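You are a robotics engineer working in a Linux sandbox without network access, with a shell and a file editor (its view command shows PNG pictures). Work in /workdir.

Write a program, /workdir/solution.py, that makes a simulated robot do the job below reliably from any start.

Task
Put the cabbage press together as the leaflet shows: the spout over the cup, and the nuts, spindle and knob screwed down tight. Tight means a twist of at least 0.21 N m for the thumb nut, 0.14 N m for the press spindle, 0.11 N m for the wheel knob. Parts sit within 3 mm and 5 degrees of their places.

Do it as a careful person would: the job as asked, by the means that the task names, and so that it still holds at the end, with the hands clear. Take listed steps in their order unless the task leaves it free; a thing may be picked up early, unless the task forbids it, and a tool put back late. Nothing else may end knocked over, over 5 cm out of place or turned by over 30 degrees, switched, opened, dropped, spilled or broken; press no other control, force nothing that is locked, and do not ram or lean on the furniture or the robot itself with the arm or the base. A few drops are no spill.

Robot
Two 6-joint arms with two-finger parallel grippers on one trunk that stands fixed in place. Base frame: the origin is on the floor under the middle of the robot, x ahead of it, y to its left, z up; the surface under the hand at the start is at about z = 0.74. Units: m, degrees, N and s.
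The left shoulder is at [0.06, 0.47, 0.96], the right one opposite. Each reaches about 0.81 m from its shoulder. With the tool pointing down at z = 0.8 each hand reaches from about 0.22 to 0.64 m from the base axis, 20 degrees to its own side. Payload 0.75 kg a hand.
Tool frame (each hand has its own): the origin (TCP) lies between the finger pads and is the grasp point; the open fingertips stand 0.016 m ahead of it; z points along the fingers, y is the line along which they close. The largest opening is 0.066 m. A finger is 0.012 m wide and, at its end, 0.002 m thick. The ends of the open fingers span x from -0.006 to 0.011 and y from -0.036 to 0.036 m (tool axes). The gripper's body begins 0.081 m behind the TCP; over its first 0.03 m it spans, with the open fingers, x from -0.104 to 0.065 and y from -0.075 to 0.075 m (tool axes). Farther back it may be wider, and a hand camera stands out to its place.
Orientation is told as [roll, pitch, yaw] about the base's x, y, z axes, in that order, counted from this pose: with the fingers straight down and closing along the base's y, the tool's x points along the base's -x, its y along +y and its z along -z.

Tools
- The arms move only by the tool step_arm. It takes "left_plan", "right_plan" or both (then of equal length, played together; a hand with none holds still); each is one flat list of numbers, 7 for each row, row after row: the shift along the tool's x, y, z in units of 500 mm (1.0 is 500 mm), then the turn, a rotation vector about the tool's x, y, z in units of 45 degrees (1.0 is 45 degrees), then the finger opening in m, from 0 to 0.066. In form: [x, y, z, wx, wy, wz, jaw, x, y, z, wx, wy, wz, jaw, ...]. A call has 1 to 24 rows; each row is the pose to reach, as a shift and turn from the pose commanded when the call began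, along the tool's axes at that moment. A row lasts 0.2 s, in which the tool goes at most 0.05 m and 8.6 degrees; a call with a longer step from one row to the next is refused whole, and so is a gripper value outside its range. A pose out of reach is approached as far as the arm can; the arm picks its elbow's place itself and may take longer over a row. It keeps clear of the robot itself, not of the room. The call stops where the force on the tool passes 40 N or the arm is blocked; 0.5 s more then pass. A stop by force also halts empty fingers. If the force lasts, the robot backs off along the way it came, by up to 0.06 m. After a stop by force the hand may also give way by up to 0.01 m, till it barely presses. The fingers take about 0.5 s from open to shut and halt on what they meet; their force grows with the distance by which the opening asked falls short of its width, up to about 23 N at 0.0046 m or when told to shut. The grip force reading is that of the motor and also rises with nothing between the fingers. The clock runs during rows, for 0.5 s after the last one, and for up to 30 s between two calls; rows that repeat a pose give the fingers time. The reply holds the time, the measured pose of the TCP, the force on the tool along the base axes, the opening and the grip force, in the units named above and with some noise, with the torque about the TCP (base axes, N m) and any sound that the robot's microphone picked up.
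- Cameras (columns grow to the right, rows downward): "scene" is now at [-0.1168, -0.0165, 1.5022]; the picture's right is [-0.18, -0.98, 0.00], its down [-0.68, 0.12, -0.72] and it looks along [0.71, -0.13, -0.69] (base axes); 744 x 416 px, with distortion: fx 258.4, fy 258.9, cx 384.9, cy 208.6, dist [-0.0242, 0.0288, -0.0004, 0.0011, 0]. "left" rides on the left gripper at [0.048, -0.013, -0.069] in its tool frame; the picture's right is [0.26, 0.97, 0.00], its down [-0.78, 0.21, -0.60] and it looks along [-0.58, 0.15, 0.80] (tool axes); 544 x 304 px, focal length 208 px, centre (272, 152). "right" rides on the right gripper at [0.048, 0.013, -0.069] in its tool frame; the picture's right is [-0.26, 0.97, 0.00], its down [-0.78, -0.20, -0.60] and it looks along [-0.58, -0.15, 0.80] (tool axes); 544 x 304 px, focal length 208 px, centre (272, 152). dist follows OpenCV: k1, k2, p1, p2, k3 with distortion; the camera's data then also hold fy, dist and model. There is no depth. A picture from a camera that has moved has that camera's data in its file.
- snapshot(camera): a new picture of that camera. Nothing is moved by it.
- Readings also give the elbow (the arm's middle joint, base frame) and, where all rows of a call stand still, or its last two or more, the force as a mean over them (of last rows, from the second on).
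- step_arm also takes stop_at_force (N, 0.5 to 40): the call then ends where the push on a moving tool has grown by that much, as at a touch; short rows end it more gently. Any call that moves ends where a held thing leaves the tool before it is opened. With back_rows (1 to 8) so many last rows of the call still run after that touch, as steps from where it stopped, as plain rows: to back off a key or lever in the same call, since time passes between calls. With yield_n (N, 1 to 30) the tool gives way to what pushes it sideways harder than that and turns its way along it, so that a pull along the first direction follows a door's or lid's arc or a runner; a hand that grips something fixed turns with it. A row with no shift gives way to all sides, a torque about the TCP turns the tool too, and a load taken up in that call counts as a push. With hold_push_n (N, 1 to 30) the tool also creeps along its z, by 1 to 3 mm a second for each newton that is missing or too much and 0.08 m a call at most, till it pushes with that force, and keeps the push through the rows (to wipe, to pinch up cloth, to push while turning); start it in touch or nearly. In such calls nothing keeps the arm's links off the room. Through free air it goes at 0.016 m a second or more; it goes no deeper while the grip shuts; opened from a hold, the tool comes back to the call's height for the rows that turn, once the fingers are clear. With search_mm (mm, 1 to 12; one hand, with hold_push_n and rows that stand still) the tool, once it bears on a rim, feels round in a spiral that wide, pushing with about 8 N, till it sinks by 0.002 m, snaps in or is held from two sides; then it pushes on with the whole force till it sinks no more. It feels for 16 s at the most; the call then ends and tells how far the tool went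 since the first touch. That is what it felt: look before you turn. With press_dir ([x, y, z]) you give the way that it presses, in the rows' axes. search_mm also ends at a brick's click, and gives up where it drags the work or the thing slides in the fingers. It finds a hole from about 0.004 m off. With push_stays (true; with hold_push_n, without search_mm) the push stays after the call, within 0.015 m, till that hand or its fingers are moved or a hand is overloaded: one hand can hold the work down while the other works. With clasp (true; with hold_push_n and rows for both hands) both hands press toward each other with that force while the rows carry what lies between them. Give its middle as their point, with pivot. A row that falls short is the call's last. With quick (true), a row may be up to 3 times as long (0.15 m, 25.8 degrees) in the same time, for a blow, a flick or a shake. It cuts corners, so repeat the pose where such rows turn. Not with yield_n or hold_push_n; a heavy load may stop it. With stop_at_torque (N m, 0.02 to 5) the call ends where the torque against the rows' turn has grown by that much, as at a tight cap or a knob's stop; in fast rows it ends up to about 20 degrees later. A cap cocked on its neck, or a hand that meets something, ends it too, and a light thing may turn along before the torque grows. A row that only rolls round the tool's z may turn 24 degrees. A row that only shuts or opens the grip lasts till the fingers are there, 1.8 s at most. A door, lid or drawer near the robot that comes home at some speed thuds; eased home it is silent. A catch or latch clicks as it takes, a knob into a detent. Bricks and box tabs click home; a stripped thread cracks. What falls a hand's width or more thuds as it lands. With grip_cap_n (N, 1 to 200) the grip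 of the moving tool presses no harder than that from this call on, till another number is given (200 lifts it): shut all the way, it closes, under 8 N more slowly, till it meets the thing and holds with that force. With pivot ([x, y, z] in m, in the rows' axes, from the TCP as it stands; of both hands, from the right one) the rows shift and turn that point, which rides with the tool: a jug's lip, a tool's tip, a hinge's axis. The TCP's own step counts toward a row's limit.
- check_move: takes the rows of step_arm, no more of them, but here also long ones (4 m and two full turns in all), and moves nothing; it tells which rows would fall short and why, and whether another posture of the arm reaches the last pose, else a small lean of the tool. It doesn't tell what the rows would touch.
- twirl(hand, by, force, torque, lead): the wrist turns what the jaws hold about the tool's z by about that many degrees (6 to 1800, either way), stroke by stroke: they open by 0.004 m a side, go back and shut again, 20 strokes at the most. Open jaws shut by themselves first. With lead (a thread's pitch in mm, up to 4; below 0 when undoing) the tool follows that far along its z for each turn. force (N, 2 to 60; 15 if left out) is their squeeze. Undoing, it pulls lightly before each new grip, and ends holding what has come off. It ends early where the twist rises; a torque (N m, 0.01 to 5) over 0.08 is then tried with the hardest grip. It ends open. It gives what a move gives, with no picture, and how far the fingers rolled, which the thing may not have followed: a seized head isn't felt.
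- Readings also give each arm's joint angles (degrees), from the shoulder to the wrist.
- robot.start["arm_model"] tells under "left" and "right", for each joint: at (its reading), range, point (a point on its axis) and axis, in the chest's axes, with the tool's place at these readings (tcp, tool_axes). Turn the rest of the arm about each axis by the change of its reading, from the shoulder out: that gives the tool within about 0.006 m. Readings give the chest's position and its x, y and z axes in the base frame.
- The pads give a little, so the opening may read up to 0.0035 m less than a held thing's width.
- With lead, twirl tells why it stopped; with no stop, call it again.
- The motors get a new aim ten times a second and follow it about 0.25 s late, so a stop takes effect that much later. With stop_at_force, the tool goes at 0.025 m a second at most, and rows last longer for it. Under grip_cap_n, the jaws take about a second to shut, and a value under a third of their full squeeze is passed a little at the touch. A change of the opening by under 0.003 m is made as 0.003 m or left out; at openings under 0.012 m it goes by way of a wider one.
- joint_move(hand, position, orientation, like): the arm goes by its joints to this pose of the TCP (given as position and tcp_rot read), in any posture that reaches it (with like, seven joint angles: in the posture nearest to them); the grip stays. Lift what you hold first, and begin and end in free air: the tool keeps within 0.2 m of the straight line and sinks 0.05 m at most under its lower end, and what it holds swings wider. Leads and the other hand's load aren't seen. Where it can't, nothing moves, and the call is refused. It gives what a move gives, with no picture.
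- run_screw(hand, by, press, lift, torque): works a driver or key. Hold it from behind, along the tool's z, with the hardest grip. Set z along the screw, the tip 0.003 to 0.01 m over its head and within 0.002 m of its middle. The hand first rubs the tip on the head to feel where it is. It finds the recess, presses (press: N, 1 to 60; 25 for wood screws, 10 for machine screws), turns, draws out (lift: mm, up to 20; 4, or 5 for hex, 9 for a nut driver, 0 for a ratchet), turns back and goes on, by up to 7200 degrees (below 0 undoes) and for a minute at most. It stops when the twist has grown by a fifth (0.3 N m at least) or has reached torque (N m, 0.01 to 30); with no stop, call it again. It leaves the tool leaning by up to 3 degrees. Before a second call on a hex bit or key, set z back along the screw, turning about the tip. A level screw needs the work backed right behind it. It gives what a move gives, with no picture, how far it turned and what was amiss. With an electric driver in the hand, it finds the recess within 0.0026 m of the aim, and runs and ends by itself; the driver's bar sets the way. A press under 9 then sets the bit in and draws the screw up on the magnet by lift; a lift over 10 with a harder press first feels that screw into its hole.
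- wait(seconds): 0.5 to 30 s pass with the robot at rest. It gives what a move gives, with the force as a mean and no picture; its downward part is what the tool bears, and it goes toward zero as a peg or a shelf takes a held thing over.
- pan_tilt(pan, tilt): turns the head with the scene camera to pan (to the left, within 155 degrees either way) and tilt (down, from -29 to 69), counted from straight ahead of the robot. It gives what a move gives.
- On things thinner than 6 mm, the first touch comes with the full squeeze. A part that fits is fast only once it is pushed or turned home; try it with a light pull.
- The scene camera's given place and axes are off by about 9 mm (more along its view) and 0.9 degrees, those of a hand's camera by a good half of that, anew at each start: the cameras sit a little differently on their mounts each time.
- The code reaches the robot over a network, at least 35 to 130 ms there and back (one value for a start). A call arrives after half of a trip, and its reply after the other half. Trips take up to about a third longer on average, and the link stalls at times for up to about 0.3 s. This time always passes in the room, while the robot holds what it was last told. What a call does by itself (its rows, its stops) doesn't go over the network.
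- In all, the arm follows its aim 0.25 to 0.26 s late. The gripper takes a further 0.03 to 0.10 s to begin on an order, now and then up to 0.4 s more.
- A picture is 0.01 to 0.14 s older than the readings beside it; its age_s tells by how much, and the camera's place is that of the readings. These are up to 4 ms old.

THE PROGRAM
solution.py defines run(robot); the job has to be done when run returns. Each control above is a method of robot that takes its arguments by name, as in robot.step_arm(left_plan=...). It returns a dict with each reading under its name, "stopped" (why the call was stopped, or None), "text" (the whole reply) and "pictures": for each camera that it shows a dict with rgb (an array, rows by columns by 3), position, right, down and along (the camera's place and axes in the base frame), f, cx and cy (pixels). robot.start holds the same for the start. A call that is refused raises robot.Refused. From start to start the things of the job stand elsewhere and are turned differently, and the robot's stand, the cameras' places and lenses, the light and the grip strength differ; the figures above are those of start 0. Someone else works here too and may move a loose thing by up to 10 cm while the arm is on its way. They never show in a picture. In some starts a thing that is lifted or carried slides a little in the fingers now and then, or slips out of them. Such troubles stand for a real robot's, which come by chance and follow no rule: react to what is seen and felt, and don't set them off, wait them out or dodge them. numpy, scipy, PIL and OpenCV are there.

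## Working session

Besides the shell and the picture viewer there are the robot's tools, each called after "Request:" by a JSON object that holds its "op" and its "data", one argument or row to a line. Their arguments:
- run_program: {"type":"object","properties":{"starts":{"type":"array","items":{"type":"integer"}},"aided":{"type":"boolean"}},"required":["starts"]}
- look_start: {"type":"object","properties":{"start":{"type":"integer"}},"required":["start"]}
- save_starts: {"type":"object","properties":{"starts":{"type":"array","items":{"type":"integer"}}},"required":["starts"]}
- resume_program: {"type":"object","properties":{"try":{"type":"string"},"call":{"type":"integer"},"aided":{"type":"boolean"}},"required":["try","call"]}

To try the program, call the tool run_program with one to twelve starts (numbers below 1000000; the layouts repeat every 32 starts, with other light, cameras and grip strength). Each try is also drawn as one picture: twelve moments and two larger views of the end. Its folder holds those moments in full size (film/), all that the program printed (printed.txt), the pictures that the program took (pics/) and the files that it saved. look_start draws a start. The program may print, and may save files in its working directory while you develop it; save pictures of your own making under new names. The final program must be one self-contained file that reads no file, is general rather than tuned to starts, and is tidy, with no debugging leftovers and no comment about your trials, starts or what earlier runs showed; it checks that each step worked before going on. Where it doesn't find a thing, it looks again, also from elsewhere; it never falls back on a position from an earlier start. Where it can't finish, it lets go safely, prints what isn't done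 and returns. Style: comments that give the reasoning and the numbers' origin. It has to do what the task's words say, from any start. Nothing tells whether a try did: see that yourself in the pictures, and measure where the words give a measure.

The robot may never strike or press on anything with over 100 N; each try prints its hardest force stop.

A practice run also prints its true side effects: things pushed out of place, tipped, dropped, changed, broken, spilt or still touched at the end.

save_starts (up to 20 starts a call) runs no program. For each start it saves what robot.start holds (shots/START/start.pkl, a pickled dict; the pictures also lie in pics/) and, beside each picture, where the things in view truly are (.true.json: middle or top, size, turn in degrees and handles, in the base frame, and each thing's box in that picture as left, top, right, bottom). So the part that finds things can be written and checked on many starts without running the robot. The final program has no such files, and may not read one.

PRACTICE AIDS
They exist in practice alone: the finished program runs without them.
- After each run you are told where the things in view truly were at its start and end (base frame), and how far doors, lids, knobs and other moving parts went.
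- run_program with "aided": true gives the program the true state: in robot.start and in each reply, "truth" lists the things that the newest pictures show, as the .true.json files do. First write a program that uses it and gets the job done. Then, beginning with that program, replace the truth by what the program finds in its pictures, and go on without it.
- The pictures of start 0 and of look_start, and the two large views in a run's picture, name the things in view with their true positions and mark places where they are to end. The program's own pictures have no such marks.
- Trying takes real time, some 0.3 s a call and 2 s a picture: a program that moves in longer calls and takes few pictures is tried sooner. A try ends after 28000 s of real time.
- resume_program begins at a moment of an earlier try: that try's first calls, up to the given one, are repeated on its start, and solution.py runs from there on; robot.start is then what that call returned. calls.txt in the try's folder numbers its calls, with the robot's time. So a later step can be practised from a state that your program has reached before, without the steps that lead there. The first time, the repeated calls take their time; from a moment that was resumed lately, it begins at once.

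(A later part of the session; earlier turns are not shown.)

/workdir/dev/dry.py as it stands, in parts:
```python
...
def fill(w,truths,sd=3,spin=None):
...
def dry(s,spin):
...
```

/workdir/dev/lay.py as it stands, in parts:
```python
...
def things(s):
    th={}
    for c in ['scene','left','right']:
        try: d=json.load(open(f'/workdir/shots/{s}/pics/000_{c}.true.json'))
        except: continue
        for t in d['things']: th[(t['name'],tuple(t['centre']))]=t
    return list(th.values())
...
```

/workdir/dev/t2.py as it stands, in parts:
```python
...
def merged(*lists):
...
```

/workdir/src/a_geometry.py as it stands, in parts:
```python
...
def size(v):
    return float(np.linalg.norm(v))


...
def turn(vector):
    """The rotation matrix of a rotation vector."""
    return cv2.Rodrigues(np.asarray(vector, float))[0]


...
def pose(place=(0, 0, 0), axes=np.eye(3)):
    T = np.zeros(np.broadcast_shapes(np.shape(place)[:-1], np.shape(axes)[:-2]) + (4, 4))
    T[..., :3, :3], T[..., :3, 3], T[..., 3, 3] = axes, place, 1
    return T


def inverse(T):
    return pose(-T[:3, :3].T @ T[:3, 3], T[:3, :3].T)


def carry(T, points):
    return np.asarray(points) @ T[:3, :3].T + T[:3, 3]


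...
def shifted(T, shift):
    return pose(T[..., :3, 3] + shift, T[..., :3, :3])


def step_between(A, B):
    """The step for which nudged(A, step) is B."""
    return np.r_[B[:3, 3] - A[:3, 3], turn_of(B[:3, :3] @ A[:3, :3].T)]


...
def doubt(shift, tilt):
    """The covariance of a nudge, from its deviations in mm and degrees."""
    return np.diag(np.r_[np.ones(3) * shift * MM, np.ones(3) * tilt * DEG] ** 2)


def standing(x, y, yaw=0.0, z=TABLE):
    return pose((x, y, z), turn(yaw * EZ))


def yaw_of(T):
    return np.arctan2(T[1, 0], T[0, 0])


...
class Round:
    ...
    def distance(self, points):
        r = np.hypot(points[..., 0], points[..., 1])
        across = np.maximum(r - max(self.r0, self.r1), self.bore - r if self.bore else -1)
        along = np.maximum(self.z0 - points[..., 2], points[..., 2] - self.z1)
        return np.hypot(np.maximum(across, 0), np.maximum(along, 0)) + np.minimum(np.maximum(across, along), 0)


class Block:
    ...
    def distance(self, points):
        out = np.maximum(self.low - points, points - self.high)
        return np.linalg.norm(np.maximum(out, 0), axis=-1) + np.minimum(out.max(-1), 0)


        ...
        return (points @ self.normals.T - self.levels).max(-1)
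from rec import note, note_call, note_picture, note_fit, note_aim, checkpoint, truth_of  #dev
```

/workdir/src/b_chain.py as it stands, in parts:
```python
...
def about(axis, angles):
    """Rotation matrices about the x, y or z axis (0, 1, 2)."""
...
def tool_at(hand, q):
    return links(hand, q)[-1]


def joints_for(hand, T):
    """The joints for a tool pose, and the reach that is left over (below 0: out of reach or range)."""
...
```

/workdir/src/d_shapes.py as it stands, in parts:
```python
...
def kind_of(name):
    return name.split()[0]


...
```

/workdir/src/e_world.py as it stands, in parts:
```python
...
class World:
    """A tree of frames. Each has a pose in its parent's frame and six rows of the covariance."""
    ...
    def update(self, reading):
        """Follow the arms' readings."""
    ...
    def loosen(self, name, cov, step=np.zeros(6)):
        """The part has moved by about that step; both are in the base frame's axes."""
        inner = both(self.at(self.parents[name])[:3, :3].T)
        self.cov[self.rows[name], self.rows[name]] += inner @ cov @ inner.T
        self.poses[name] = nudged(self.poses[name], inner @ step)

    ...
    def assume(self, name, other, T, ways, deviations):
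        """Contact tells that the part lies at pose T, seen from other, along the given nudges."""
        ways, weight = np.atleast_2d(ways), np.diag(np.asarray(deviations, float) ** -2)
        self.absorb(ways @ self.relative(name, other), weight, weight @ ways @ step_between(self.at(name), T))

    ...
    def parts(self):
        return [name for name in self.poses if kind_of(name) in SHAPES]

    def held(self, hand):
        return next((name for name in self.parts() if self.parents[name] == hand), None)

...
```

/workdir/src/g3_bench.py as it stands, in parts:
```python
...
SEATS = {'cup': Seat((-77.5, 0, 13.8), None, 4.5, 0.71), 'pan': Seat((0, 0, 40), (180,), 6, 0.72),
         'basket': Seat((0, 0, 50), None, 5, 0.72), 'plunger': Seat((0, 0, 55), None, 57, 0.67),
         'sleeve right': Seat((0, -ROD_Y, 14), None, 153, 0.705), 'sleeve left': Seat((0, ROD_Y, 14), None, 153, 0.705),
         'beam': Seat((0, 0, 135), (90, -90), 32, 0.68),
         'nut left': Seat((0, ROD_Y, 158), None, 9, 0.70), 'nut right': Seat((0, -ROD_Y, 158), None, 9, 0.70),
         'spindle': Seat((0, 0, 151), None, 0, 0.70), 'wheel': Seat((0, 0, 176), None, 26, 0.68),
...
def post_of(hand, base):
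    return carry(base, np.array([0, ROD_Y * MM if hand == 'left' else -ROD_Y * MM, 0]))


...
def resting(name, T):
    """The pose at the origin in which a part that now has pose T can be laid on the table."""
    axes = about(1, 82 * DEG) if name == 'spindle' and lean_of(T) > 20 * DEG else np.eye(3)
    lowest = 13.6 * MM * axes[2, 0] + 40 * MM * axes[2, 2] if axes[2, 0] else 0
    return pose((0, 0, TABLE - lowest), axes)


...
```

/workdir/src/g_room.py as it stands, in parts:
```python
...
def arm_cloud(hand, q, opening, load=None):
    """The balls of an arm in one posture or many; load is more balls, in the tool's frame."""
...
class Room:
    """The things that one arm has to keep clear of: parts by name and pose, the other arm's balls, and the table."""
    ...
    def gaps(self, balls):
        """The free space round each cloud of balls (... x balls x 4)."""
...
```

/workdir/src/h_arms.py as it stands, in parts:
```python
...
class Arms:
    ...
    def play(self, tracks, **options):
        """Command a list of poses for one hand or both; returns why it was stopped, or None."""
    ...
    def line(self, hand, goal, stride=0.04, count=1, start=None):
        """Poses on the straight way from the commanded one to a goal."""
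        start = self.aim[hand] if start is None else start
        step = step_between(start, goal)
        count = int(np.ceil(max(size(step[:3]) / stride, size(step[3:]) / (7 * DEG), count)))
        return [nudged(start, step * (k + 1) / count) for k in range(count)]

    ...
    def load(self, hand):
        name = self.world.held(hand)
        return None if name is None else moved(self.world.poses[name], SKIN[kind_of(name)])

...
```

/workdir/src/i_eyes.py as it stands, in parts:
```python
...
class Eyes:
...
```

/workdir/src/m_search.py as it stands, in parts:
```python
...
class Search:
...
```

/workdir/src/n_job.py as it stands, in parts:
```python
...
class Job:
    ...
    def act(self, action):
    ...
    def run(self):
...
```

```bash
cd /workdir; sed -i 's/^from rec import note,/from rec import S, note,/' src/*.py; grep -n "from rec" src/*.py
cat > dev/mock.py <<'E'
"""mock.py LAYOUT.. : the job on a kinematic stand-in, with fits replaced by the truth. Finds crashes and planning dead ends."""
import sys; sys.path[:0]=['/workdir/dev','/workdir/src']
from rec import *
import n_job,i_eyes,m_search
from n_job import *
import dry,lay,traceback,json
class Refused(Exception): pass
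def layout(s,w):
    f=f'/workdir/dev/layouts/{s%32}.pkl'
    if os.path.exists(f):
        P,front=pickle.load(open(f,'rb'))
        for n,T in P.items(): w.add(n,T,doubt(1,1))
        return front
    dry.fill(w,dry.merged(lay.things(s)),spin=np.random.default_rng(s).uniform(0,6.28)); b=w.at('base')[:3,3]; w.add('leaflet',standing(b[0]+.165,b[1]),doubt(1,1)); return b[0]-.25
class Robot:
    Refused=Refused
    def __init__(s,n):
        s.start=pickle.load(open(f'/workdir/shots/{n%32}/start.pkl','rb')); w=World(s.start); s.front=layout(n,w); s.T={k:w.at(k) for k in w.parts()}
        s.q={h:w.joints[h].copy() for h in HANDS}; s.cmd={h:tool_at(h,s.q[h]+sag(h,s.q[h],0)) for h in HANDS}; s.open=dict.fromkeys(HANDS,.066); s.held=dict.fromkeys(HANDS); s.on=set(); s.t=0; s.M=dict.fromkeys(HANDS,0.); s.wind={}; s.worst=(1,''); s.events=[]
    def reading(s,stopped=None):
        r=dict(time_s=round(s.t,1),stopped=stopped,text=stopped or '')
        for h in HANDS:
            T=tool_at(h,s.q[h]); r[h+'_position']=T[:3,3]; r[h+'_tcp_rot']=Rotation.from_matrix(T[:3,:3]@FINGERS_DOWN).as_euler('xyz',degrees=True)
            r.update({h+'_ft_force':[0,0,0],h+'_moment':[0,0,s.M[h]],h+'_gripper_width':s.open[h],h+'_gripper_force':33 if s.held[h] else 0,h+'_joint angles':[0]*7})
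        return r
    def seat(s,n): return s.T['base']@pose(np.multiply(SEATS[n].place,MM))
    def go(s,h,T):
        c,sp=joints_for(h,T); q=s.q[h]; A=tool_at(h,q)
        if joints_for(h,T)[0][4]<5*DEG: print('wrist straight')
        n=s.held[h][0] if s.held[h] else None
        for _ in range(3):
            g=sag(h,q,WEIGHT.get(kind_of(n or 'x'),0)); f=FRICTION+LOADED_FRICTION*abs(g); q=np.clip(s.q[h],c-g-f,c-g+f)
        d=q[5]-s.q[h][5]; s.q[h]=q; B=tool_at(h,q)
        if n and n!='base':
            if n in s.on and kind_of(n) in THREADS:
                th=THREADS[kind_of(n)]; z=s.T[n][2,3]-d/2/np.pi*th.pitch*MM; lo=s.seat(n)[2,3]-th.length*MM
                s.wind[n]=s.wind.get(n,0)+max(lo-z,0)/MM/th.pitch*360; s.T[n][2,3]=max(z,lo); s.M[h]=.14+min(.45,.026*s.wind[n])
            else:
                s.T[n]=B@s.held[h][1]; near=size((s.T[n]-s.seat(n))[:2,3])<6*MM; lo=s.seat(n)[2,3] if near else resting(n,s.T[n])[2,3]-(0.004 if n=='spindle' else 0)
                if s.T[n][2,3]<lo and B[2,3]<A[2,3]+1e-4:
                    B=shifted(B,(lo-s.T[n][2,3])*EZ); s.q[h]=joints_for(h,B)[0]; s.T[n]=B@s.held[h][1]
    def jaw(s,h,j):
        T=tool_at(h,s.q[h])
        if s.held[h] and j>s.open[h]:
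            n=s.held[h][0]; s.held[h]=None
            if n!='base' and n not in s.on:
                if size((s.T[n]-s.seat(n))[:2,3])<3*MM: s.T[n]=pose(s.seat(n)[:3,3],about(2,yaw_of(s.T[n]))); s.on.add(n)
                else: s.T[n]=pose((*s.T[n][:2,3],0),about(2,yaw_of(s.T[n]) if n!='spindle' else np.arctan2(s.T[n][1,2],s.T[n][0,2])))@resting(n,s.T[n])
        if not s.held[h]:
            if j<s.open[h]:
                ys=np.linspace(-s.open[h]/2,s.open[h]/2,133)
                for z in (.008,.011):
                  for x in (0,.002,-.002):
                    P=carry(T,np.c_[0*ys+x,ys,0*ys+z])
                    for n,U in s.T.items():
                        if s.held[h]: break
                        ins=np.min([so.distance(carry(inverse(U@so.frame),P)) for so in SHAPES[kind_of(n)]],0)<0
                        if n=='base': ins=np.min([so.distance(carry(inverse(U@so.frame),carry(T,np.c_[0*ys+x,ys,0*ys+z-.006]))) for so in SHAPES['base']],0)<0
                        if ins.any() and np.ptp(ys[ins])>j:
                            post=abs(carry(inverse(s.T['base']),T[:3,3])[2]-.07)<.04 and (n=='base' or 'sleeve' in n and n in s.on)
                            s.open[h]=np.ptp(ys[ins])+.0003; s.held[h]=('base',T[:3,3]-post_of(h,s.T['base'])) if post else (n,inverse(T)@U)
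                            if n in s.on and kind_of(n) not in THREADS and not post: s.on.remove(n)
            if not s.held[h]: s.open[h]=j
    def step_arm(s,left_plan=None,right_plan=None,**o):
        plans={h:np.reshape(p,(-1,7)) for h,p in (('left',left_plan),('right',right_plan)) if p is not None}; c0=dict(s.cmd); s.t+=.7
        for h,p in plans.items():
            assert len(p)<=24; Ts=[np.eye(4)]+[pose(r[:3]*.5,turn(r[3:6]*45*DEG)) for r in p]
            for A,B in zip(Ts,Ts[1:]):
                d=step_between(A,B)
                if size(d[:3])>.0501 or size(d[3:])>(24 if size(d[:3])<.001 else 8.61)*DEG: raise Refused(f'row too long {d}')
        for k in range(len(next(iter(plans.values())))):
            s.t+=.2
            for h,p in plans.items():
                r=p[k]; s.cmd[h]=c0[h]@pose(r[:3]*.5,turn(r[3:6]*45*DEG)); s.go(h,s.cmd[h]); s.jaw(h,r[6])
                if not s.held[h] or k%2==0:
                    g=Room(None,h,{n:T for n,T in s.T.items() if not(s.held[h] and (n==s.held[h][0] or s.held[h][0]=='base' and n in s.on))}).gaps(arm_cloud(h,s.q[h],s.open[h]))
                    if g<s.worst[0]: s.worst=(float(g),f't={s.t:.0f}')
            if all(s.held[h] and s.held[h][0]=='base' for h in HANDS):
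                l,r=(tool_at(h,s.q[h])[:3,3]-s.held[h][1] for h in HANDS); B=standing(*(l+r)[:2]/2,np.arctan2(*(l-r)[1::-1])-np.pi/2); D=B@inverse(s.T['base'])
                for n in ['base',*s.on]: s.T[n]=D@s.T[n]
        return s.reading()
    def joint_move(s,hand,position,orientation,like=None):
        s.cmd[hand]=pose(position,Rotation.from_euler('xyz',orientation,degrees=True).as_matrix()@FINGERS_DOWN); s.go(hand,s.cmd[hand]); s.t+=.9; return s.reading()
    def pan_tilt(s,**k): return s.reading()
def picture(s,camera): s.arms.robot.t+=.2; return None
def fit(s,camera,pic,name):
    w,R=s.world,s.arms.robot
    if name in HANDS or name not in R.T: return None
    if camera!='scene':
        p=carry(inverse(w.at(camera+' camera')),carry(w.at(name),MIDDLE[kind_of(name)]))
        if p[2]<0 or abs(p[0]/p[2])>1.5 or abs(p[1]/p[2])>1.: return None
    if size((R.T[name]-w.at(name))[:3,3])>.02: return False
    w.loosen(name,doubt(1,1)); w.assume(name,None,R.T[name],np.eye(6),[.1*MM]*3+[.1*DEG]*3)
    for h in HANDS: w.offsets[h]*=0; w.slop[h]*=0
    w.poses[name]=inverse(w.at(w.parents[name]))@R.T[name]; return True
def survey(s):
    R=s.arms.robot; s.world.cov*=1e-6
    for n,T in R.T.items(): s.world.add(n,T.copy(),doubt(1,1))
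    for h in HANDS: s.arms.play({h:s.arms.line(h,shifted(s.arms.aim[h],max(1.06-s.arms.aim[h][2,3],0)*EZ))}); s.arms.play({h:s.arms.line(h,PARK[h])})
    return R.front
def refind(s,*a):
    R=s.arms.robot
    for n,T in R.T.items():
        if n in s.world.poses and s.world.parents[n] is None: s.world.add(n,T.copy(),doubt(1,1))
Eyes.picture,Eyes.fit,Search.survey,Search.update=picture,fit,survey,refind
def one(n,verbose=False,hook=None):
    R=Robot(n); S['quiet']=not verbose; j=Job(R); acts=[]; act=j.act; t0=time.process_time()
    def rec(a):
        acts.append(f'>>({a.how[0][0,3]:.2f},{a.how[0][1,3]:.2f})' if a.what=='slide' else ('~' if a.what=='relay' else '')+f'{a.name[:2]}{a.name[-1]}:{a.how.hand[0]}{a.how.cost:.1f}')
        if hook: hook(R,j,a)
        return act(a)
    j.act=rec
    try: j.run(); end='done' if len(R.on)==12 else 'INCOMPLETE'
    except Trouble as t: end=f'TROUBLE {t}'
    except Exception: end='CRASH '+traceback.format_exc()[-900:]
    print(n,' '.join(acts),'|',end,f't={R.t:.0f} gap={R.worst[0]*1000:.0f}@{R.worst[1]} cpu={time.process_time()-t0:.0f}',flush=True)
if __name__=='__main__':
    for n in sys.argv[1:]:
        if n!='-v': one(int(n),'-v' in sys.argv)
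E
cd dev; export OMP_NUM_THREADS=1 OPENBLAS_NUM_THREADS=1; python3 mock.py 0 15
```

```text
src/a_geometry.py:214:from rec import S, note, note_call, note_picture, note_fit, note_aim, checkpoint, truth_of  #dev
0 cup:l0.7 ~nut:r1.8 >>(0.41,-0.02) pan:l0.3 bat:l0.1 plr:r0.1 slt:r0.5 slt:r1.3 bem:r0.1 >>(0.41,-0.05) nut:l0.2 | TROUBLE the nut left does not sit right t=337 gap=0@t=72 cpu=38
15 cup:l0.2 pan:l0.2 bat:l0.0 plr:l0.6 >>(0.36,0.05) slt:r0.1 slt:r1.9 bem:r0.4 nut:l-0.0 nut:r0.1 spe:r2.6 whl:r0.5 knb:l0.2 >>(0.49,0.06) | CRASH  turn_of(B[:3, :3] @ A[:3, :3].T)]
                                      ~~~~~~~^^^^^^^^^^^^^^^^^^^^^^^^^
  File "/workdir/src/a_geometry.py", line 37, in turn_of
    return Rotation.from_matrix(matrix[:3, :3]).as_rotvec()
           ~~~~~~~~~~~~~~~~~~~~^^^^^^^^^^^^^^^^
  File "scipy/spatial/transform/_rotation.pyx", line 1159, in scipy.spatial.transform._rotation.Rotation.from_matrix
    u, s, vh = gufunc(a, signature=signature)
               ~~~~~~^^^^^^^^^^^^^^^^^^^^^^^^
    raise LinAlgError("SVD did not converge")
numpy.linalg.LinAlgError: SVD did not converge
 t=791 gap=0@t=233 cpu=27/workdir/dev/mock.py:80: RuntimeWarning: overflow encountered in matmul
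  for n in ['base',*s.on]: s.T[n]=D@s.T[n]
/workdir/dev/mock.py:79: RuntimeWarning: invalid value encountered in matmul
  l,r=(tool_at(h,s.q[h])[:3,3]-s.held[h][1] for h in HANDS); B=standing(*(l+r)[:2]/2,np.arctan2(*(l-r)[1::-1])-np.pi/2); D=B@inverse(s.T['base'])
/workdir/dev/mock.py:80: RuntimeWarning: invalid value encountered in matmul
  for n in ['base',*s.on]: s.T[n]=D@s.T[n]
numpy/linalg/_linalg.py:2431: RuntimeWarning: invalid value encountered in det
  r = _umath_linalg.det(a, signature=signature)
```

```bash
cd /workdir; ls; ls src dev; wc -l src/*.py dev/*.py; cat solution.py
```

```text
bak
crop.py
dev
geo.pkl
kin0.py
lst.py
mounts.pkl
pics
runs
shots
solution.py
src
start0
v
views.pkl
dev:
__pycache__
aimerr.py
ba.py
bench.py
calw.py
dry.py
err.py
err2.py
exp.py
fing.py
fric.py
geo.py
guard.py
lag.py
lags.py
lay.py
lg.sh
mock.py
mont.py
proto.py
rec.py
sag.py
shape.py
show.py
showfit.py
stick.py
stick2.py
t1.py
t2.py
t3.py
t4.py
why.py
xl.py
zoom.py

src:
__pycache__
a_geometry.py
b_chain.py
c_pictures.py
d_shapes.py
e_world.py
f_sight.py
g2_plans.py
g3_bench.py
g_room.py
h_arms.py
i_eyes.py
j_skills.py
k_screws.py
m_search.py
n_job.py
   214 src/a_geometry.py
    84 src/b_chain.py
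   183 src/c_pictures.py
    88 src/d_shapes.py
   144 src/e_world.py
    55 src/f_sight.py
   138 src/g2_plans.py
   238 src/g3_bench.py
    63 src/g_room.py
   266 src/h_arms.py
    77 src/i_eyes.py
   191 src/j_skills.py
   113 src/k_screws.py
    38 src/m_search.py
    79 src/n_job.py
    10 dev/aimerr.py
    61 dev/ba.py
    20 dev/bench.py
    16 dev/calw.py
    43 dev/dry.py
    12 dev/err.py
    38 dev/err2.py
   106 dev/exp.py
    41 dev/fing.py
    29 dev/fric.py
    49 dev/geo.py
    20 dev/guard.py
    16 dev/lag.py
    14 dev/lags.py
    20 dev/lay.py
   119 dev/mock.py
    11 dev/mont.py
    52 dev/proto.py
    45 dev/rec.py
    32 dev/sag.py
    31 dev/shape.py
    22 dev/show.py
    14 dev/showfit.py
    17 dev/stick.py
     9 dev/stick2.py
    10 dev/t1.py
    43 dev/t2.py
    15 dev/t3.py
    15 dev/t4.py
     8 dev/why.py
    65 dev/xl.py
     9 dev/zoom.py
  2983 total
import sys; sys.path[:0]=['/workdir/dev','/workdir/src']
from rec import *
from n_job import *
def run(robot):
    try: Job(robot).run()
    except Trouble as t: print(t); note('TROUBLE',t)
```

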